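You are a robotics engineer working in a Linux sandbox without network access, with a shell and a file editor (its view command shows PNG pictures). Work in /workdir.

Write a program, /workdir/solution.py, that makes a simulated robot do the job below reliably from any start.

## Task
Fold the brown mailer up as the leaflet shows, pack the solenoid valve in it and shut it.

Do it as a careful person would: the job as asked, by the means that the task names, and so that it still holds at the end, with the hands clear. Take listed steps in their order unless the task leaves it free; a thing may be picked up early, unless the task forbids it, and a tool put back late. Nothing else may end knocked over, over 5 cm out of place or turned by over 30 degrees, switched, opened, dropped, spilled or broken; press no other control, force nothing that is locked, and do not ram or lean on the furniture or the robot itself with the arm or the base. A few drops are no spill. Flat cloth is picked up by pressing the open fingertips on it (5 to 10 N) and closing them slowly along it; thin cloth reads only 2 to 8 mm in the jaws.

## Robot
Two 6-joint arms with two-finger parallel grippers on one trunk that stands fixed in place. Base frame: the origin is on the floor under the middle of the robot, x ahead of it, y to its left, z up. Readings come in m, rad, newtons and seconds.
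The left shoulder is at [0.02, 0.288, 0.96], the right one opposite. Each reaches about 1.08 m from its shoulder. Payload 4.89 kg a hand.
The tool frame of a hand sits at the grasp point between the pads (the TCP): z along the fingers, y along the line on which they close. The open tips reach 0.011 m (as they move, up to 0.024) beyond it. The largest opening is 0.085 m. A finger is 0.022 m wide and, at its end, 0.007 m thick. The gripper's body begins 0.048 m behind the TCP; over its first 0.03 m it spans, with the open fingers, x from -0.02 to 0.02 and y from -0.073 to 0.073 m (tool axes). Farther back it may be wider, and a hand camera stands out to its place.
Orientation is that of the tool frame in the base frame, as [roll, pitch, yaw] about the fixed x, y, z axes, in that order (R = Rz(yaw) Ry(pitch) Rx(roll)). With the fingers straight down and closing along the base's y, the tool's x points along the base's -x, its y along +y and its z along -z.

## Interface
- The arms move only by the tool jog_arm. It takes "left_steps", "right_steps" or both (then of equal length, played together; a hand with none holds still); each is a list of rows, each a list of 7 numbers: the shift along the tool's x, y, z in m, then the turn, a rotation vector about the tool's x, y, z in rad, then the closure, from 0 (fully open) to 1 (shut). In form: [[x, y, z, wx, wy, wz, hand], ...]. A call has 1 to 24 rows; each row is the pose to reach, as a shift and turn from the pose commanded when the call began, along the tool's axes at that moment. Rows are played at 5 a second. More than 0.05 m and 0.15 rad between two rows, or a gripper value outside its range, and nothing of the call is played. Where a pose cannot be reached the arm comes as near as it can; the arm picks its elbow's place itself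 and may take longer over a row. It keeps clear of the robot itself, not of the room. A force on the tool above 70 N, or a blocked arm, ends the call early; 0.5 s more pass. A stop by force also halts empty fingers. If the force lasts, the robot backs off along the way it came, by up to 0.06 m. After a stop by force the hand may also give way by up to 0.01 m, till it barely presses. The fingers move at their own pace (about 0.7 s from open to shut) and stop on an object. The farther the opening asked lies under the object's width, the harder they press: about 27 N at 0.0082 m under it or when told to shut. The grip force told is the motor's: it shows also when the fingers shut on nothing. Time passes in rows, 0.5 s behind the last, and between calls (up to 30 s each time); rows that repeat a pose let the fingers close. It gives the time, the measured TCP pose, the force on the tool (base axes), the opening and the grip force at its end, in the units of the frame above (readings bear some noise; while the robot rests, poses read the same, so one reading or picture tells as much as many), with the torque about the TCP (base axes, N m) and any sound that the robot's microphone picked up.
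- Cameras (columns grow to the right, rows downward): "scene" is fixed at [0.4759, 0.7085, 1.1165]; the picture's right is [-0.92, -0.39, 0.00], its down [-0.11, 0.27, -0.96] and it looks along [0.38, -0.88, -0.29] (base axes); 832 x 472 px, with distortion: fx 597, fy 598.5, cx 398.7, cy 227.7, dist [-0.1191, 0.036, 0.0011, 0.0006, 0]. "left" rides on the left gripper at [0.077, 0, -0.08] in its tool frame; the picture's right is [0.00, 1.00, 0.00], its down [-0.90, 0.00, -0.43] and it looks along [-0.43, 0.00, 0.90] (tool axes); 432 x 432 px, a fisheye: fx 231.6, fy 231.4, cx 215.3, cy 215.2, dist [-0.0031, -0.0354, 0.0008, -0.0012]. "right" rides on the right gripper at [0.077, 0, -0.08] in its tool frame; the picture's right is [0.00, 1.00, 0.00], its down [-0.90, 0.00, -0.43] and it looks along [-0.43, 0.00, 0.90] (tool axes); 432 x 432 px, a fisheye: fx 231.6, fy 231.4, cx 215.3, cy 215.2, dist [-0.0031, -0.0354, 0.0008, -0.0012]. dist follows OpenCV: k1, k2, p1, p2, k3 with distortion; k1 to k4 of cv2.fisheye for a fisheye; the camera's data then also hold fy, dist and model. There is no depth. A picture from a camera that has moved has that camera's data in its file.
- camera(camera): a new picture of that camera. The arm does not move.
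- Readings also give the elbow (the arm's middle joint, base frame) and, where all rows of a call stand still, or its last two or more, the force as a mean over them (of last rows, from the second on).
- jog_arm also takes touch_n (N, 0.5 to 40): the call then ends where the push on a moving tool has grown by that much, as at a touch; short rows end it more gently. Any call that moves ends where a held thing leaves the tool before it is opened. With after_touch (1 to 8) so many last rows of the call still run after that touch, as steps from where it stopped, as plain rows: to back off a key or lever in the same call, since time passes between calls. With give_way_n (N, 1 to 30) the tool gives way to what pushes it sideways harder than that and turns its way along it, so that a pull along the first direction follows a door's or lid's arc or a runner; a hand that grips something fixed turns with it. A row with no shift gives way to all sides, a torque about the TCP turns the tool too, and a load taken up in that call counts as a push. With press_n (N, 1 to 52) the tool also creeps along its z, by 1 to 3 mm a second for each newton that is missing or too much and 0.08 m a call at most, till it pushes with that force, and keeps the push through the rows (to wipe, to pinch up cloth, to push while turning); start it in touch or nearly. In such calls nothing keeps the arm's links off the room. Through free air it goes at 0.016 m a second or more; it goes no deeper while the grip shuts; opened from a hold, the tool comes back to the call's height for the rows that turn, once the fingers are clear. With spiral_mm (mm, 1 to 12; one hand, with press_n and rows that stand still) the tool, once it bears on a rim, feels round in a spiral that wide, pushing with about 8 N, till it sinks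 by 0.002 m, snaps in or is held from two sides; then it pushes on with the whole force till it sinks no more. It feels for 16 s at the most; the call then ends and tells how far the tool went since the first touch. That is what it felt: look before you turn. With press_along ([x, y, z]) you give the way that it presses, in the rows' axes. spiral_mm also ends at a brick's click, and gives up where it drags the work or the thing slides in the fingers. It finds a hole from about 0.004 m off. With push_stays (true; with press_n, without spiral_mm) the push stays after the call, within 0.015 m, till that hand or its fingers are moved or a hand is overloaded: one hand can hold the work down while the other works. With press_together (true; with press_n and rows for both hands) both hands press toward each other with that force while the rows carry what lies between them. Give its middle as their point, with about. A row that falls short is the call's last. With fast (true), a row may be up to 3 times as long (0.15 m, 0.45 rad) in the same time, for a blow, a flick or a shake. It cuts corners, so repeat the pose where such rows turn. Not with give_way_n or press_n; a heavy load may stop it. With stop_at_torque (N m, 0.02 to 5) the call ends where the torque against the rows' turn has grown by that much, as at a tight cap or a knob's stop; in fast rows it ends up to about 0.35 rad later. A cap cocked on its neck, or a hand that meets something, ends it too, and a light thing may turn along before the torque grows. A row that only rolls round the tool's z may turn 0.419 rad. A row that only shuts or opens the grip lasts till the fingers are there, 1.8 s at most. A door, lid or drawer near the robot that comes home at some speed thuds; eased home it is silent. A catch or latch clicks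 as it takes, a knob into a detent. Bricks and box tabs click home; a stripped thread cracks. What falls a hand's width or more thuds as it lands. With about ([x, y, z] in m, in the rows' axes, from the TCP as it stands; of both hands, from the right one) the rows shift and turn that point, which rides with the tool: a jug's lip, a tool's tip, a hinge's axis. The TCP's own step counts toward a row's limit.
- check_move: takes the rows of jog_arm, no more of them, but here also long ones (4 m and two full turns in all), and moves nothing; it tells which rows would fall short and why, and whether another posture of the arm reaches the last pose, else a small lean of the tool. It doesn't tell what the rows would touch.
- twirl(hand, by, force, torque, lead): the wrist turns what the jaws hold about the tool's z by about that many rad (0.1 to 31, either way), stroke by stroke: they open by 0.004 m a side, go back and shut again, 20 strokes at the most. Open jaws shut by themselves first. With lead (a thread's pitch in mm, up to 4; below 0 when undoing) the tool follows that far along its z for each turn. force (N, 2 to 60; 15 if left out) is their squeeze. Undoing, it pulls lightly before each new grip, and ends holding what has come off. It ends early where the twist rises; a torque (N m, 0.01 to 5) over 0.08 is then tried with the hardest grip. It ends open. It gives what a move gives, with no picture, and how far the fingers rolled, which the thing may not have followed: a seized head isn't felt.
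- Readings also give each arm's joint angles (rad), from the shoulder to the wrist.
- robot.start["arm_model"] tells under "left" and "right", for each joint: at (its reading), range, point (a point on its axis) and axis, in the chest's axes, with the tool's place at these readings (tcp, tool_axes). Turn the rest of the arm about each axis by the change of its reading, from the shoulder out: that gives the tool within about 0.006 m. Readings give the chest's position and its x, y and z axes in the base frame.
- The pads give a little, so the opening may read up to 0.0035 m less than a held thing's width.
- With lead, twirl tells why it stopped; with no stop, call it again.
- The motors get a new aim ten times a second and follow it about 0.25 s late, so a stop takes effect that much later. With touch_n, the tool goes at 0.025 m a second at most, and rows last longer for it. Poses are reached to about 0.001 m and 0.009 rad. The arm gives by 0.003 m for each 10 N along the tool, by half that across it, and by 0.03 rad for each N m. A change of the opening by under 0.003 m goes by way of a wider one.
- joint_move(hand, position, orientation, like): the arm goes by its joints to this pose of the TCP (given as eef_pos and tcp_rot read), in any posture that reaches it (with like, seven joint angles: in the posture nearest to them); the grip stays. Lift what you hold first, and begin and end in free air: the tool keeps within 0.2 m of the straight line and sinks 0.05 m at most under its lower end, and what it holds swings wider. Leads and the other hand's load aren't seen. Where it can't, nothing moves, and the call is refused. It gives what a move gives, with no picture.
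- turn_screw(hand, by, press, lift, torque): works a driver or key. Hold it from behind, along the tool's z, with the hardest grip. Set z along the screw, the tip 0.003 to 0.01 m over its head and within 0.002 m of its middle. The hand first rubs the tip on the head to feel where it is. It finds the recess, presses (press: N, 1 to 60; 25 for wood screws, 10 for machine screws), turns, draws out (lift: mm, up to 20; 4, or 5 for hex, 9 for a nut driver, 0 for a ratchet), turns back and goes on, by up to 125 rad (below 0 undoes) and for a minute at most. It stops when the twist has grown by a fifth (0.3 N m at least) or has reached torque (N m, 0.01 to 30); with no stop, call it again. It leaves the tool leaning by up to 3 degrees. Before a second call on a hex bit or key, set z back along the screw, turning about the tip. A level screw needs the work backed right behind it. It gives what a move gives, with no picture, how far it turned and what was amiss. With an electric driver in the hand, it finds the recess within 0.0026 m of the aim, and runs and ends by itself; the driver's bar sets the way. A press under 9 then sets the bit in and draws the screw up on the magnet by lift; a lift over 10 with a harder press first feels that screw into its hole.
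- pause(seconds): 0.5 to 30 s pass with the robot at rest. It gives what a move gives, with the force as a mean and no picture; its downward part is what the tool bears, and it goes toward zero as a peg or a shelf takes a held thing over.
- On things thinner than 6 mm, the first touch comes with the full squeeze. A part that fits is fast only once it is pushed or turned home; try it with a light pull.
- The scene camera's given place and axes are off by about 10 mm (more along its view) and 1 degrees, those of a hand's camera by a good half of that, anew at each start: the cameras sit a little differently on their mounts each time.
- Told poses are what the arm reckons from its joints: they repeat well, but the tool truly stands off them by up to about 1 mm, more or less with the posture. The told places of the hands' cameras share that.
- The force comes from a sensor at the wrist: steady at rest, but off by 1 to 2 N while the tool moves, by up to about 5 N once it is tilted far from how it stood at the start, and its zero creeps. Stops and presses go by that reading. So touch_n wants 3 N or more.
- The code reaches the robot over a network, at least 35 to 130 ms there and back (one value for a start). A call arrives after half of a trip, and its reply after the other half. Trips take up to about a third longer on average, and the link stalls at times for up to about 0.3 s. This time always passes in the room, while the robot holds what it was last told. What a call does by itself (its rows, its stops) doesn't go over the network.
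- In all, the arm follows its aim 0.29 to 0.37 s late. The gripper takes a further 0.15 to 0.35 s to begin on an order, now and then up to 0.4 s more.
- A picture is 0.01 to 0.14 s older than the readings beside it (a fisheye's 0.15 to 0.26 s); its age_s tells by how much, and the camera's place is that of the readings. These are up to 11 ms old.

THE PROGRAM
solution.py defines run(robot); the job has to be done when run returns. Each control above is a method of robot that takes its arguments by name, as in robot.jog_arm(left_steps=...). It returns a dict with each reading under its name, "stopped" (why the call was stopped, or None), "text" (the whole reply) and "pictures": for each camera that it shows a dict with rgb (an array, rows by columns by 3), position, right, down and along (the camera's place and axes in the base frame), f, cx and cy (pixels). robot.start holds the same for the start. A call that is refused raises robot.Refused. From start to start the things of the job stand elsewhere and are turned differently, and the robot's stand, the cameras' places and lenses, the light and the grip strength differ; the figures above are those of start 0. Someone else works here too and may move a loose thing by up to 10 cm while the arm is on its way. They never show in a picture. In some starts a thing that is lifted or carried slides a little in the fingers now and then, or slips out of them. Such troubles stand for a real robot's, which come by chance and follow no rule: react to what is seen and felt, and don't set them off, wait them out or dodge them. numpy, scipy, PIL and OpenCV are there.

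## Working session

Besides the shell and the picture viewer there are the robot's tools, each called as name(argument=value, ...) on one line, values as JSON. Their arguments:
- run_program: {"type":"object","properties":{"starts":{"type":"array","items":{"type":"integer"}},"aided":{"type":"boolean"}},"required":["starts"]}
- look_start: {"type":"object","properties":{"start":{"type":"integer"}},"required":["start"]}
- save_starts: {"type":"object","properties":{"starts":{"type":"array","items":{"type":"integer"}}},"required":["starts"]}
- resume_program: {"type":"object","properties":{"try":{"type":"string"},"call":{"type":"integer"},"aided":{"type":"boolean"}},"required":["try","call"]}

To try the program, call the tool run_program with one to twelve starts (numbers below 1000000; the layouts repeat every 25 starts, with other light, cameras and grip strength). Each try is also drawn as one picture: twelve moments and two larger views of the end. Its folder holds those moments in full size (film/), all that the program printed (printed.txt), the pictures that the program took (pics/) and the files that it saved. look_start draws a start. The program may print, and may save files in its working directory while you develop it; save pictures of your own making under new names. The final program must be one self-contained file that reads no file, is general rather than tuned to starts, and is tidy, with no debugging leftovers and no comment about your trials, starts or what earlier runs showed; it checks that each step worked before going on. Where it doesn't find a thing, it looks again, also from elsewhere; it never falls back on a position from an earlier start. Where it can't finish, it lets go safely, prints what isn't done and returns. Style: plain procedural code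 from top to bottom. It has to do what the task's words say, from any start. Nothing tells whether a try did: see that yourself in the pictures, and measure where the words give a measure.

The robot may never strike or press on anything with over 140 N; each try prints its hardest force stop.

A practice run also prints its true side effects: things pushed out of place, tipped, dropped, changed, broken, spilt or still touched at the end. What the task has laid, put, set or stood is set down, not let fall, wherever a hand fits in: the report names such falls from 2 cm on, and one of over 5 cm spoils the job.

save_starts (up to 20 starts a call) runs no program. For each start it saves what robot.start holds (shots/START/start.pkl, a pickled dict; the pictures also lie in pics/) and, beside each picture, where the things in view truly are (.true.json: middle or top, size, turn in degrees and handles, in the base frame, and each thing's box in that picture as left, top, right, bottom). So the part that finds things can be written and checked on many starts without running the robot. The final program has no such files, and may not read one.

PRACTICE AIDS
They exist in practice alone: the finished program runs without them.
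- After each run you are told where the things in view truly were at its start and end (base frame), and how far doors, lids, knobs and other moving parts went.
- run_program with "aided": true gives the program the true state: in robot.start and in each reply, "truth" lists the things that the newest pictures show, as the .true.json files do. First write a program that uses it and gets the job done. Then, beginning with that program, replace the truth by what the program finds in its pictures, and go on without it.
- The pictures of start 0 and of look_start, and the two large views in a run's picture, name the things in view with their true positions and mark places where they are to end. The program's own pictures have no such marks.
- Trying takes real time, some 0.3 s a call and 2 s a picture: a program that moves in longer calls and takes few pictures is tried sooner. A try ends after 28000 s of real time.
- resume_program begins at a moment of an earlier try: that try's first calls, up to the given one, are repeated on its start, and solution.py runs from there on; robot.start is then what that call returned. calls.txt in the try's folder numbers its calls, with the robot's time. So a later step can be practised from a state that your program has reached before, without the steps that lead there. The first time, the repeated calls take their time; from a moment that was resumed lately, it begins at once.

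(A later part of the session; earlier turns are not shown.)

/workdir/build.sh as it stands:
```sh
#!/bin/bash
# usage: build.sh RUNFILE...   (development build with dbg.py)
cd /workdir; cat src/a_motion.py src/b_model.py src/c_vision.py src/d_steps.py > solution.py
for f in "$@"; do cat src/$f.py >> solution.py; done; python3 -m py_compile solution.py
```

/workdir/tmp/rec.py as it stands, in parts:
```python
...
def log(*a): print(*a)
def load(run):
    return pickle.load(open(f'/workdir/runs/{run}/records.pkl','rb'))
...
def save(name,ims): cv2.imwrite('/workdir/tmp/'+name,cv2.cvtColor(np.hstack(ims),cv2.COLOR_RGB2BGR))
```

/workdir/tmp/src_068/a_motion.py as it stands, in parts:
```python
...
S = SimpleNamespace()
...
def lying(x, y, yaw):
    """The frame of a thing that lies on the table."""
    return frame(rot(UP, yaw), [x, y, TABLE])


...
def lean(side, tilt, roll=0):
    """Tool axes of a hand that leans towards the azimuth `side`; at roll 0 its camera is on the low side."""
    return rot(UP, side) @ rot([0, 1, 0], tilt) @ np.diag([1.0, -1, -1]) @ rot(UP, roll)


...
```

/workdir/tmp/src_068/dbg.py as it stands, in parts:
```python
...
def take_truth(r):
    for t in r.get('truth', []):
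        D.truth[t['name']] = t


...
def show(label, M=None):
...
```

View /workdir/runs/068_start231/film.png

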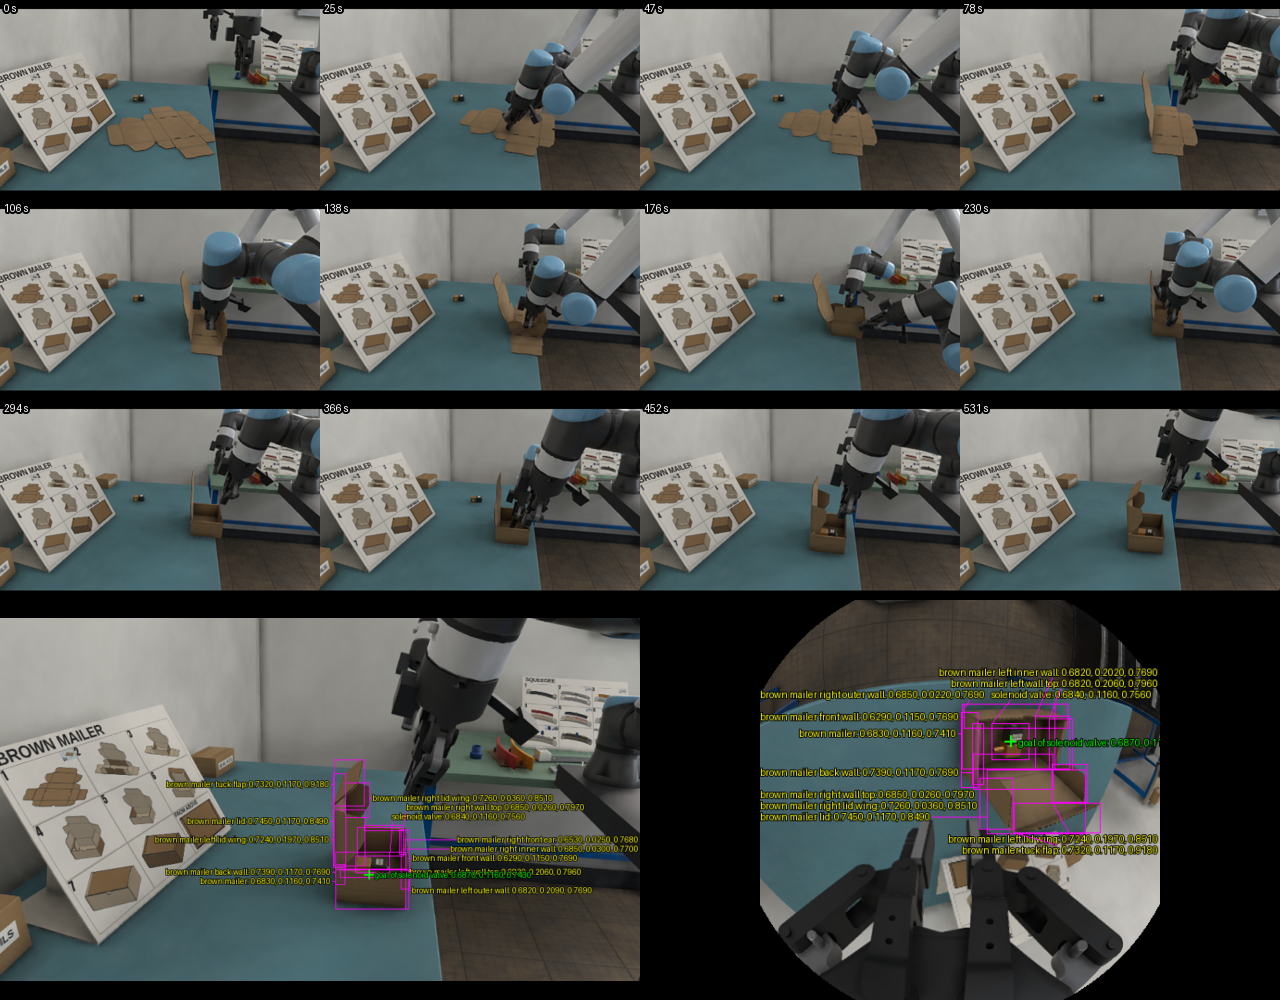

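```bash
cd /workdir; sed -n 135,280p runs/068_start231/calls.txt | sed -E 's/ s jog_arm/j/; s/ s camera/C/; s/ s pause/P/' | tr '\n' ';'; python3 - <<'EOF'
from PIL import Image, ImageDraw
import glob, os
d='runs/068_start231'
P=sorted(glob.glob(d+'/pics/*_right.png'))[-15:]
im=Image.new('RGB',(1600,960))
for i,p in enumerate(P):
    im.paste(Image.open(p).crop((40,30,400,390)).resize((320,320)),(320*(i%5),320*(i//5))); ImageDraw.Draw(im).text((320*(i%5)+4,320*(i//5)+4),os.path.basename(p),fill='yellow')
im.save('tmp/ep.png')
EOF
```

```text
135 278.6j;136 282.9j;137 283.8j;138 286.0j;139 287.5P;140 288.9j;141 290.2j;142 293.5j;143 294.6j;144 294.7C;145 294.8C;146 298.2j;147 299.9j;148 301.9j;149 303.8j;150 305.7j;151 305.8C;152 305.9C;153 308.7j;154 308.8C;155 310.7j;156 310.8C;157 313.7j;158 313.8C;159 315.4j;160 317.9j;161 318.0C;162 318.1C;163 320.2j;164 320.3C;165 322.1j;166 324.9j;167 326.7j;168 329.4j;169 331.3j;170 333.5j;171 333.5C;172 333.6C;173 335.0j;174 335.1C;175 335.2C;176 338.2j;177 338.3C;178 340.3j;179 340.4C;180 343.6j;181 343.7C;182 344.9j;183 346.9j;184 349.2j;185 350.1j;186 353.2j;187 355.5j;188 356.9j;189 358.6j;190 358.7C;191 358.8C;192 360.9j;193 361.0C;194 362.8j;195 365.6j;196 367.4j;197 370.1j;198 372.0j;199 374.2j;200 374.2C;201 374.3C;202 376.6j;203 376.6C;204 376.7C;205 380.4j;206 380.4C;207 381.6j;208 383.5j;209 385.8j;210 386.8j;211 389.5j;212 390.6j;213 390.7C;214 394.1j;215 395.4j;216 397.2j;217 399.9j;218 401.3j;219 403.2j;220 403.3C;221 403.4C;222 405.5j;223 405.5C;224 407.3j;225 411.4j;226 413.4j;227 417.1j;228 421.7P;229 424.0j;230 428.9j;231 430.1j;232 430.1C;233 430.2C;234 434.6j;235 436.6j;236 440.3j;237 444.9P;238 447.2j;239 452.1j;240 453.3j;241 453.3C;242 453.4C;243 457.7j;244 459.4j;245 461.5j;246 463.5j;247 467.2j;248 469.3j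;249 470.9j;250 472.4j;251 476.5j;252 476.6C;253 476.7C;254 482.6j;255 484.4j;256 486.5j;257 488.4j;258 492.2j;259 494.3j;260 495.9j;261 497.4j;262 501.5j;263 501.6C;264 501.7C;265 506.3j;266 508.1j;267 510.2j;268 512.1j;269 515.8j;270 518.2j;271 519.7j;272 521.2j;273 525.4j;274 525.4C;275 525.5C;276 528.5j;277 530.0j;278 530.9j;
```

View /workdir/tmp/ep.png

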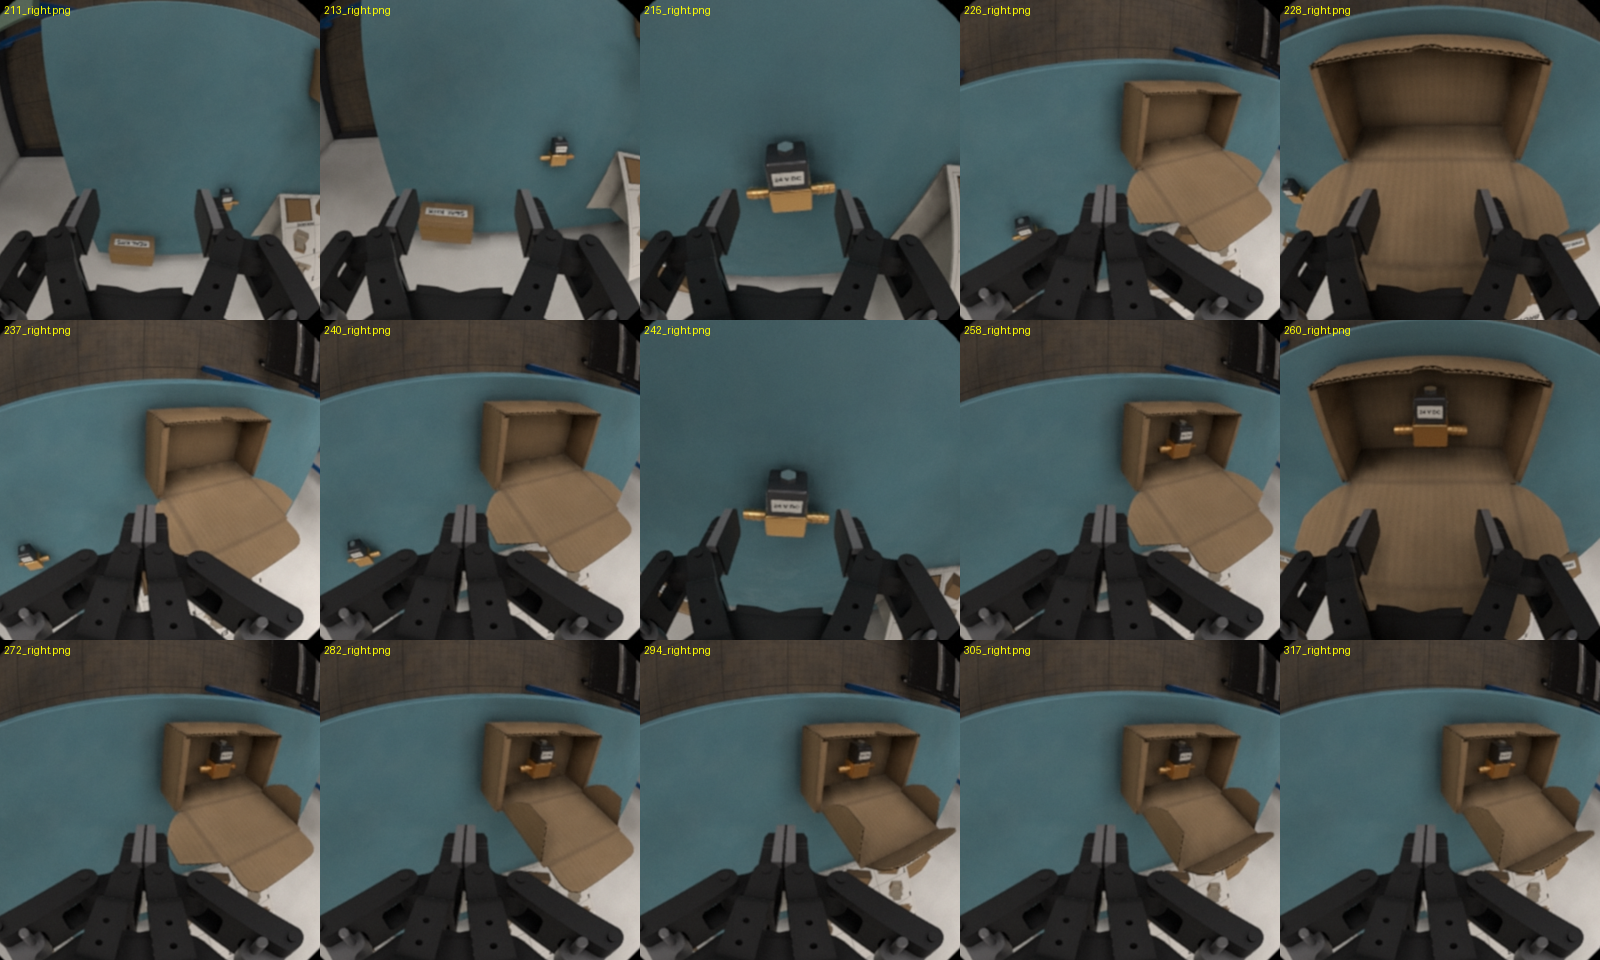

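```bash
cd /workdir && cat > src/r.py <<'EOF'


def run(robot):
    S.robot, S.clicks, S.carrying, S.fold = robot, 0, False, {}
    S.last = robot.start
    take_truth(robot.start)
    log(robot.start['text'])
    log(robot.start['stopped'])
    show('start', lying(0.683, 0.116, -89))
EOF
./build.sh e_run r dbg; for n in 206 211 213 215 226 237 240 242; do python3 -c "
import json,sys,numpy as np,glob
for f in glob.glob('runs/068_start231/pics/${n}_right.json'):
    j=json.load(open(f)); print(f[-14:], np.round(j['position'],3), np.round(j['along'],2))"; done; ls runs/068_start231/pics/2[0-1]*png; cat tmp/rec.py | head -30
```

```text
206_right.json [ 0.525 -0.128  0.983] [ 0.61  0.31 -0.73]
211_right.json [ 0.646 -0.359  1.085] [ 0.58 -0.   -0.81]
213_right.json [ 0.786 -0.358  1.085] [ 0.58 -0.   -0.81]
215_right.json [ 0.881 -0.195  0.863] [ 0.65  0.04 -0.76]
226_right.json [ 0.533 -0.149  0.983] [ 0.62  0.31 -0.72]
237_right.json [ 0.532 -0.068  0.983] [ 0.62  0.31 -0.72]
240_right.json [ 0.541 -0.091  0.983] [ 0.62  0.3  -0.72]
242_right.json [ 0.73  -0.237  0.862] [ 0.64  0.1  -0.76]
runs/068_start231/pics/205_left.png
runs/068_start231/pics/206_right.png
runs/068_start231/pics/208_left.png
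runs/068_start231/pics/209_right.png
runs/068_start231/pics/211_right.png
runs/068_start231/pics/213_right.png
runs/068_start231/pics/215_right.png
import pickle, numpy as np, cv2, sys
for f in ('a_motion','b_model','c_vision','d_steps','e_run','dbg'): exec(open(f'/workdir/src/{f}.py').read())
def log(*a): print(*a)
def load(run):
    return pickle.load(open(f'/workdir/runs/{run}/records.pkl','rb'))
def view_of(r):
    S.last=r['last']; S.mounts=r['mounts']; S.edge=r['edge']
    v=as_view(r['hand'],r['pic']); v.rgb=r['pic']['rgb']; return v
def truth_of(rs):
    D.truth={}
    for r in rs: take_truth({'truth':r['truth'] or []})
    fold={n.replace('lid wing','wing'):D.truth['brown mailer '+n]['now'] for n in SHORT if 'brown mailer '+n in D.truth}
    return true_frame(),fold
def overlay(v,M,fold,k=2,match=True):
    im=cv2.resize(v.rgb,None,fx=k,fy=k,interpolation=cv2.INTER_CUBIC)
    fr=part_frames(M,fold); m=covered(v,fr)
    for c in cv2.findContours(m,cv2.RETR_LIST,cv2.CHAIN_APPROX_NONE)[0]:
        for p in c[::4,0]: cv2.circle(im,(int(p[0]*k+k/2),int(p[1]*k+k/2)),0,(255,255,0),-1)
    if match:
        for name,pts,n,f in outline_matches(v,fr,5):
            for p in f: cv2.circle(im,(int(p[0]*k+k/2),int(p[1]*k+k/2)),1,(255,0,0) if name in('lid','tuck flap') else (0,0,255),-1)
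    return im
def save(name,ims): cv2.imwrite('/workdir/tmp/'+name,cv2.cvtColor(np.hstack(ims),cv2.COLOR_RGB2BGR))
```

resume_program(try="068_start231", call=247, aided=true)

```text
start 231: the program ran to its end; ended at 467 s after 0 calls; force stops 0; side effects: mailer flap is still touched; mailer left roll is still touched; picture: runs/069_start231/film.png
truly, at the start (base frame, m): brown mailer middle [0.727, 0.037, 0.741], turned -63.0 degrees; solenoid valve middle [0.938, -0.218, 0.753], turned 97.0 degrees; brown mailer inside top [0.731, 0.039, 0.743], turned -63.0 degrees; brown mailer left front ear middle [0.604, 0.102, 0.741], turned to -0.0 degrees (shut 90.0, open 0.0); brown mailer left inner wall middle [0.645, 0.199, 0.741], turned to 0.0 degrees (shut 90.0, open 0.0); brown mailer left wall top middle [0.658, 0.172, 0.741], turned to 0.0 degrees (shut 90.0, open 0.0); brown mailer left outer wall middle [0.672, 0.145, 0.741], turned to -0.0 degrees (shut 90.0, open 0.0); brown mailer front wall middle [0.655, 0.0, 0.741], turned to 0.0 degrees (shut 90.0, open 0.0); brown mailer left back ear middle [0.747, 0.175, 0.741], turned to 0.0 degrees (shut 90.0, open 0.0); brown mailer back wall middle [0.8, 0.074, 0.741], turned to -0.0 degrees (shut 90.0, open 0.0); brown mailer right front ear middle [0.707, -0.1, 0.741], turned to -0.0 degrees (shut 90.0, open 0.0); brown mailer left lid wing middle [0.826, 0.201, 0.741], turned to 0.0 degrees (shut 90.0, open 0.0); brown mailer right inner wall middle [0.81, -0.125, 0.741], turned to 0.0 degrees (shut 90.0, open 0.0); brown mailer right wall top middle [0.796, -0.098, 0.741], turned to 0.0 degrees (shut 90.0, open 0.0); brown mailer right outer wall middle [0.782, -0.071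, 0.741], turned to -0.0 degrees (shut 90.0, open 0.0); brown mailer lid middle [0.871, 0.11, 0.741], turned to -0.0 degrees (shut 90.0, open 0.0)
truly, at the end (base frame, m): brown mailer middle [0.677, 0.116, 0.742], turned -91.0 degrees; solenoid valve middle [0.678, 0.116, 0.757], turned 88.0 degrees; brown mailer inside top [0.681, 0.116, 0.743], turned -91.0 degrees; brown mailer tuck flap middle [0.72, 0.115, 0.901], turned to 93.7 degrees (shut 90.0, open 0.0); brown mailer left wall top middle [0.679, 0.206, 0.796], turned to 90.6 degrees (shut 90.0, open 0.0); brown mailer left front ear middle [0.648, 0.206, 0.768], turned to 89.4 degrees (shut 90.0, open 0.0); brown mailer left outer wall middle [0.679, 0.209, 0.769], turned to 89.5 degrees (shut 90.0, open 0.0); brown mailer left inner wall middle [0.679, 0.202, 0.769], turned to 88.6 degrees (shut 90.0, open 0.0); brown mailer lid middle [0.74, 0.115, 0.849], turned to 0.8 degrees (shut 90.0, open 0.0); brown mailer left back ear middle [0.712, 0.205, 0.77], turned to 89.4 degrees (shut 90.0, open 0.0); brown mailer left lid wing middle [0.722, 0.196, 0.851], turned to 94.1 degrees (shut 90.0, open 0.0); brown mailer right lid wing middle [0.72, 0.035, 0.851], turned to 94.2 degrees (shut 90.0, open 0.0); brown mailer front wall middle [0.623, 0.116, 0.769], turned to 88.4 degrees (shut 90.0, open 0.0); brown mailer back wall middle [0.734, 0.115, 0.769], turned to 84.8 degrees (shut 90.0, open 0.0); brown mailer right wall top middle [0.676, 0.025, 0.797], turned to 88.5 degrees (shut 90.0, open 0.0); brown mailer right back ear middle [0.709, 0.025, 0.77], turned to 89.4 degrees (shut 90.0, open 0.0)
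truly, parts that move: brown mailer left front ear turns from 90 (shut) to 0 (open) degrees: -0 at the start, -1.1 to 156.3 on the way, 89.4 at the end; brown mailer left inner wall turns from 90 (shut) to 0 (open) degrees: 0 at the start, 0 to 103.2 on the way, 88.6 at the end; brown mailer left wall top turns from 90 (shut) to 0 (open) degrees: 0 at the start, 0 to 99.3 on the way, 90.6 at the end; brown mailer left outer wall turns from 90 (shut) to 0 (open) degrees: -0 at the start, -0 to 90.5 on the way, 89.5 at the end; brown mailer front wall turns from 90 (shut) to 0 (open) degrees: 0 at the start, -1 to 134.8 on the way, 88.4 at the end; brown mailer left back ear turns from 90 (shut) to 0 (open) degrees: 0 at the start, -0.7 to 152.9 on the way, 89.4 at the end; brown mailer back wall turns from 90 (shut) to 0 (open) degrees: -0 at the start, -0.6 to 134.6 on the way, 84.8 at the end; brown mailer right front ear turns from 90 (shut) to 0 (open) degrees: -0 at the start, -1.1 to 158.1 on the way, 89.4 at the end
```

```bash
cd /workdir && cat runs/069_start231/log.txt | cut -c1-600
```

```text
clock: 467.2
left_eef_pos: [0.6548, 0.2166, 0.8204]
left_tcp_rot: [-2.693, 0.007, 3.114]
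left_ft_force: [-1.1, 0.5, 1.0]
left_torque: [-0.12, -0.02, 0.01]
left_width: 0.0
left_grasp_force: 16.1
left_joint angles: [-0.059, 0.539, 0.0, 1.838, 2.34, 1.124, -0.098]
left_elbow: [0.2779, 0.4259, 1.325]
right_eef_pos: [0.7123, 0.1151, 0.9014]
right_tcp_rot: [-1.576, 0.0, -1.594]
right_ft_force: [-2.2, -2.2, -2.5]
right_torque: [0.0, -0.27, 0.31]
right_width: 0.0027
right_grasp_force: 16.7
right_joint angles: [0.723, 1.248, 0.0, 1.164, 3.976, 2.316, -1.567]
right_elbow: [0.3583, -0.148, 1.0949]
right joints allow a turn about the tool's z of: [4.538, -1.396]
the right forearm leant on something, up to 42 N
chest position: [-0.0002, -0.0, 0.9599]
chest axes: [[1.0, 0.0, 0.0002], [0.0, 1.0, 0.0], [-0.0002, 0.0, 1.0]]
stops so far: 1
stopped in row 14 (right hand): the arm was blocked (forearm on something outside); the commanded pose is now the measured one
stopped in row 14 (right hand): the arm was blocked (forearm on something outside); the commanded pose is now the measured one
[0 467s] start: box [0.677, 0.116, 0.742] y-91 F=88 B=85 tuck=94 LFe=89 LBe=89 RBe=89 Lo=90 Lt=91 Li=89 Rt=88 Lw=94 Rw=94 | l -91,-27,58.6 F-1,-1,1 w0
```

```bash
cd /workdir && grep -l "leant" runs/*/log.txt | head -40; grep -h "leant" runs/0[4-6]*/log.txt | cut -c1-200 | head -20; ls runs/069_start231 runs/069_start231/film
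```

```text
runs/069_start231/log.txt
the right forearm leant on something, up to 42 N
runs/069_start231:
calls.txt
film
film.png
log.txt
printed.txt
records.pkl
solution.py

runs/069_start231/film:
00_0s.png
01_25s.png
02_42s.png
03_71s.png
04_100s.png
05_129s.png
06_157s.png
07_202s.png
08_262s.png
09_329s.png
10_386s.png
11_467s.png
```

View /workdir/runs/069_start231/film.png

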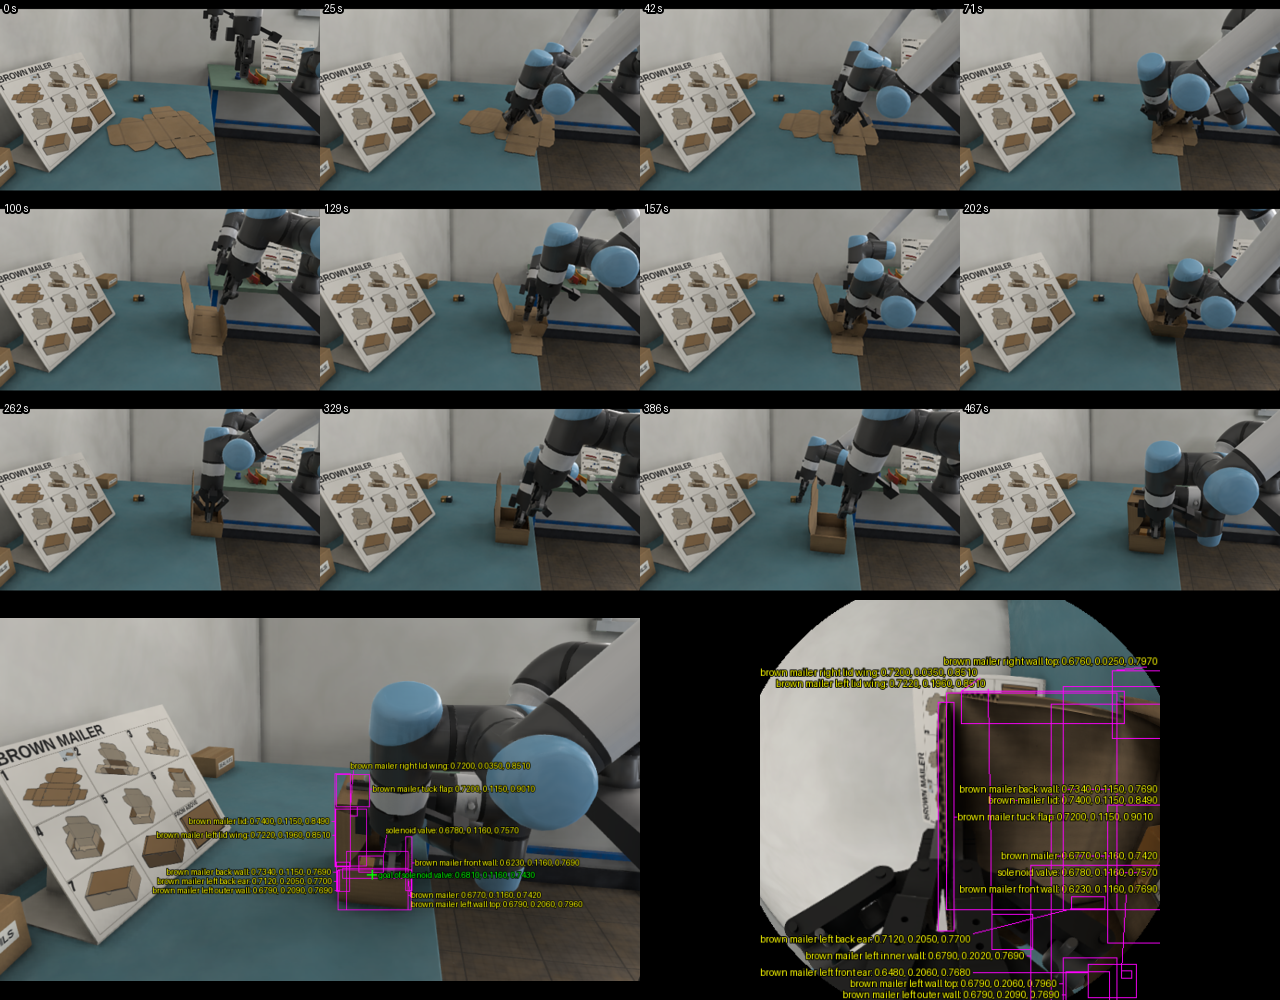

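```bash
cd /workdir && ls dev dev_old tmp/*.py | tr '\n' ' '; python3 - <<'EOF'
import pickle, glob, numpy as np
f = sorted(glob.glob('shots/*/start.pkl'))[0]
s = pickle.load(open(f,'rb'))
m = s['arm_model']['right']
print(f, type(m))
import pprint; pprint.pprint(m, width=200)
print([k for k in s if 'chest' in k or 'joint' in k])
EOF
```

```text
tmp/a.py tmp/col.py tmp/e3.py tmp/edge.py tmp/edges.py tmp/f1.py tmp/f2.py tmp/f3.py tmp/f4.py tmp/f5.py tmp/fake.py tmp/final_059.py tmp/final_068.py tmp/l2.py tmp/lay.py tmp/q1.py tmp/q2.py tmp/r0.py tmp/r1.py tmp/r2.py tmp/r3.py tmp/r4.py tmp/rec.py tmp/sol_045.py tmp/t.py tmp/t1.py tmp/t2.py tmp/top.py tmp/v.py tmp/v0.py tmp/v1.py tmp/v2.py tmp/v3.py  dev: base.py cam.py card.py e1.py e2.py e3.py e4.py e5.py e6.py model.py x.py  dev_old: base.py cam.py card.py e1.py e2.py e3.py e4.py e5.py e6.py model.py x.py shots/0/start.pkl <class 'dict'>
{'at': [0.07749, 0.0644, 0.0, 1.77011, 1.83452, 1.56957, 0.07645],
 'axis': [[0.0, 0.0, 1.0], [-0.0774, 0.997, 0.0], [0.0, 0.0, 0.0], [-0.0774, 0.997, 0.0], [0.0774, -0.997, 0.0], [-0.997, -0.0774, 0.0], [-0.0001, 0.0012, -1.0]],
 'point': [[0.06, -0.42, 0.0], [0.0493, -0.2824, 0.0], [0.0493, -0.2824, 0.0], [0.0867, -0.4109, 0.4241], [0.464, -0.3816, 0.3219], [0.4542, -0.255, 0.3219], [0.5539, -0.2472, 0.2219]],
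 'range': [[-2.96706, 2.96706], [-1.65806, 1.95477], [0.0, 0.0], [0.03491, 2.86234], [-1.15192, 4.76475], [-2.96706, 2.96706], [-3.05433, 3.05433]],
 'slides': [False, False, False, False, False, False, False],
 'tcp': [0.5539, -0.247, 0.0799],
 'tool_axes': [[-1.0, -0.0009, 0.0001], [-0.0009, 1.0, 0.0012], [-0.0001, 0.0012, -1.0]]}
['left_joint angles', 'right_joint angles', 'chest position', 'chest axes']
```

```bash
cd /workdir && python3 final.py && md5sum solution.py && wc -l src/*.py
```

```text
unused: set()
1131 lines
7720e7701e783a54196716eebac88d5c  solution.py
  193 src/a_motion.py
   88 src/aided.py
   66 src/b_model.py
  214 src/c_vision.py
  436 src/d_steps.py
   92 src/dbg.py
  261 src/e_run.py
    9 src/r.py
   16 src/x.py
 1375 total
```

```bash
cd /workdir && cat src/a_motion.py src/b_model.py
```

```text
"""Folds the mailer, packs the solenoid valve in it and shuts it.

The blank is slid to the table's front edge, where a finger can get under its panels.
Places on it are given in mm in its own frame M: x to the right, y towards the lid, z up from the table.
A pose is a pair: the tool frame in the base frame, and the closure of the fingers.
"""
import re
from types import SimpleNamespace

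import cv2
import numpy as np
from scipy.spatial.transform import Rotation

TABLE = 0.740
OPENING = 85.4
HANDS = ('left', 'right')
SIGN = {'left': -1, 'right': 1}
OTHER = {'left': 'right', 'right': 'left'}
UP = np.array([0, 0, 1.0])
RIGHT_SHOULDER = np.array([0.06, -0.42, TABLE])

S = SimpleNamespace()


class Failed(Exception):
    """A step cannot be finished."""


# ---------------------------------------------------------------- geometry

def unit(v):
    return np.asarray(v, float) / np.linalg.norm(v)


def rot(axis, degrees):
    return Rotation.from_rotvec(unit(axis) * np.radians(degrees)).as_matrix()


def frame(R=np.eye(3), p=(0, 0, 0)):
    T = np.eye(4)
    T[:3, :3], T[:3, 3] = R, p
    return T


def lying(x, y, yaw):
    """The frame of a thing that lies on the table."""
    return frame(rot(UP, yaw), [x, y, TABLE])


def yaw_of(T):
    return np.degrees(np.arctan2(T[1, 0], T[0, 0]))


def wrap(degrees):
    return (degrees + 180) % 360 - 180


def to_base(M, mm):
    return np.asarray(mm, float) / 1000 @ M[:3, :3].T + M[:3, 3]


def to_local(M, points):
    return (np.asarray(points, float) - M[:3, 3]) @ M[:3, :3] * 1000


def gap(A, B):
    return np.linalg.norm(A[:3, 3] - B[:3, 3]), Rotation.from_matrix(A[:3, :3].T @ B[:3, :3]).magnitude()


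def between(A, B, t):
    turn = Rotation.from_matrix(A[:3, :3].T @ B[:3, :3]).as_rotvec()
    return frame(A[:3, :3] @ Rotation.from_rotvec(turn * t).as_matrix(), A[:3, 3] + t * (B[:3, 3] - A[:3, 3]))


# ---------------------------------------------------------------- hand poses

def tip_reach(width):
    """How far (mm) the fingertips stand beyond the TCP at an opening."""
    return np.sqrt(57.5 ** 2 - (width / 2 - 5.7) ** 2) - 33


def lean(side, tilt, roll=0):
    """Tool axes of a hand that leans towards the azimuth `side`; at roll 0 its camera is on the low side."""
    return rot(UP, side) @ rot([0, 1, 0], tilt) @ np.diag([1.0, -1, -1]) @ rot(UP, roll)


def sided(hand, side, tilt, roll=0):
    """lean() as written for the right hand, mirrored for the left."""
    return lean(side, tilt, roll) if hand == 'right' else lean(180 - side, tilt, -roll)


def tool(M, tip, axes, width=0):
    """The pose with the middle of the fingertips at `tip`."""
    return M @ frame(axes, (np.asarray(tip, float) - axes[:, 2] * tip_reach(width)) / 1000), 1 - width / OPENING


def touch(M, point, normal, axes):
    """The pose in which the shut fingertips just touch a plane."""
    x, y, z = np.abs(unit(normal) @ axes)
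    return tool(M, np.asarray(point, float) + unit(normal) * (11 * x + max(7.5 * y, 13.5 * y - 10 * z)), axes)


def raised(pose, mm):
    return frame(p=UP * mm / 1000) @ pose[0], pose[1]


def drawn(pose, mm):
    return pose[0] @ frame(p=-UP * mm / 1000), pose[1]


def opened(pose, width):
    return pose[0], 1 - width / OPENING


# ---------------------------------------------------------------- moving

def measured(hand):
    return frame(Rotation.from_euler('xyz', S.last[hand + '_tcp_rot']).as_matrix(), S.last[hand + '_eef_pos'])


def opening(hand):
    return S.last[hand + '_width'] * 1000


def tip_height(hand):
    return (to_base(measured(hand), UP * tip_reach(opening(hand)))[2] - TABLE) * 1000


def resync(hand):
    S.aim[hand] = measured(hand), S.aim[hand][1]


def interpolate(ways, step):
    """Rows that take the hands through their poses together, in steps that jog_arm accepts."""
    rows, at = [], {hand: S.aim[hand] for hand in ways}
    for i in range(max(map(len, ways.values()))):
        to = {hand: way[min(i, len(way) - 1)] for hand, way in ways.items()}
        gaps = np.array([gap(at[hand][0], to[hand][0]) for hand in ways])
        count = max(1, int(np.ceil((gaps / [step / 1000, 0.14]).max() - 0.01)))
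        for t in np.arange(1, count + 1) / count:
            rows.append({hand: (between(at[hand][0], to[hand][0], t), at[hand][1] + t * (to[hand][1] - at[hand][1])) for hand in ways})
        at = to
    return rows


def as_step(hand, pose):
    T = np.linalg.inv(S.aim[hand][0]) @ pose[0]
    return [*T[:3, 3].tolist(), *Rotation.from_matrix(T[:3, :3]).as_rotvec().tolist(), float(np.clip(pose[1], 0, 1))]


def move(step=40, rest=0, carrying=False, **options):
    """Takes `left` and `right` through a pose or a list of poses; False where a touch or a lost load ended it."""
    ways = {hand: options.pop(hand) for hand in HANDS if hand in options}
    rows = interpolate({hand: way if isinstance(way, list) else [way] for hand, way in ways.items()}, step)
    rows += rows[-1:] * rest
    while rows:
        rows = interpolate({hand: [row[hand] for row in rows] for hand in ways}, step)
        call, rows = rows[:24], rows[24:]
        S.last = S.robot.jog_arm(**{hand + '_steps': [as_step(hand, row[hand]) for row in call] for hand in ways}, **options)
        note()
        S.clicks += ''.join(re.findall('heard:.*', S.last['text'])).count('click')
        S.aim.update(call[-1])
        stopped = S.last['stopped']
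        for hand in ways:
            if stopped or 'press_n' in options or hand + ' hand out of reach' in S.last['text']:
                resync(hand)
        if not stopped:
            continue
        lost = 'left the tool' in stopped
        if lost and not carrying:
            rows = call[max(1, int(re.search(r'row (\d+)', stopped)[1]) - 1):] + rows
        elif lost or 'touch_n' in options:
            return False
        else:
            raise Failed('an arm was stopped: ' + stopped)
    return True


def wait(seconds):
    S.last = S.robot.pause(seconds=seconds)
    note()


def press(hand, newtons):
    """Presses straight down, and keeps doing so until the hand is moved."""
    down = S.aim[hand][0][:3, :3].T @ -UP
    move(**{hand: S.aim[hand]}, rest=6, press_n=newtons, push_stays=True, press_along=down.tolist())


def let_go(hand, mm=25):
    """Lifts a pressing hand; the arm's give is gone then, so its aim is known again."""
    move(**{hand: raised(S.aim[hand], mm)}, rest=2)
    resync(hand)


# ---------------------------------------------------------------- the mailer's shape

THICK = 3


def mirrored(half):
    return half + [(-x, y) for x, y in half[::-1]]


def mailer_parts():
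    """name -> (parent, a point of the crease, its axis, outline when flat)"""
    parts = {'base': (None, None, None, mirrored([(93.2, -54), (93.2, 54)])),
             'front wall': ('base', (0, -54), (-1, 0, 0), mirrored([(90, -108.6), (90, -54)])),
             'back wall': ('base', (0, 54), (1, 0, 0), mirrored([(90, 54), (90, 108.5)])),
             'lid': ('back wall', (0, 108.5), (1, 0, 0), mirrored([(82, 108.5), (82, 213.5)])),
             'tuck flap': ('lid', (0, 213.5), (1, 0, 0), mirrored([(78, 213.5), (78, 242), (75.5, 251.5), (68.5, 258.7), (59, 261.3)]))}
    ear = [(90, 57.2), (135, 57.2), (139.8, 61), (139.8, 91.5), (115, 106.3), (90, 107.2)]
    sides = {'front ear': ('front wall', 90, [(x, -y) for x, y in ear]),
             'back ear': ('back wall', 90, ear),
             'outer wall': ('base', 93.2, [(93.2, -55.3), (148.2, -55.3), (148.2, 55.3), (93.2, 55.3)]),
             'wall top': ('outer wall', 148.2, [(148.2, -51.5), (155, -51.5), (155, 51.5), (148.2, 51.5)]),
             'inner wall': ('wall top', 155, [(155, -51.5), (207.6, -48.7), (207.6, 48.7), (155, 51.5)]),
             'wing': ('lid', 82, [(82, 111.5), (92, 114.5), (102, 121.5), (111, 131.5), (120, 143.5), (128, 156), (128, 191), (82, 207)])}
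    for side, s in SIGN.items():
        for name, (parent, x, outline) in sides.items():
            parent = f'{side} {parent}' if parent in sides else parent
            parts[f'{side} {name}'] = parent, (s * x, 0), (0, -s, 0), [(s * a, b) for a, b in outline]
    return parts


def shape(parts):
    """Adds points along each part's rim, with the rim's outward direction."""
    model = {}
    for name, (parent, point, axis, outline) in parts.items():
        corners = np.array(outline, float)
        rim, outward = [], []
        for a, b in zip(corners, np.roll(corners, -1, 0)):
            count = int(np.linalg.norm(b - a) / 4) + 1
            normal = unit([b[1] - a[1], a[0] - b[0], 0])
            rim += [[*(a + (b - a) * (i + 0.5) / count), 0] for i in range(count)]
            outward += [normal * np.sign(normal[:2] @ (a - corners.mean(0)))] * count
        model[name] = SimpleNamespace(parent=parent, point=point, axis=axis, corners=corners, rim=np.array(rim), outward=np.array(outward))
    return model


MAILER = shape(mailer_parts())


def part_frames(M, fold):
    """For each part, what takes its flat coordinates (mm) to the base frame."""
    frames = {}
    for name, part in MAILER.items():
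        if part.parent is None:
            frames[name] = M @ np.diag([0.001, 0.001, 0.001, 1]) @ frame(p=UP * THICK / 2)
        elif name in fold:
            R, p = rot(part.axis, fold[name]), np.array([*part.point, 0.0])
            frames[name] = frames[part.parent] @ frame(R, p - R @ p)
        else:
            frames[name] = frames[part.parent]
    return frames


def placed(F, points):
    return points @ F[:3, :3].T + F[:3, 3]
```

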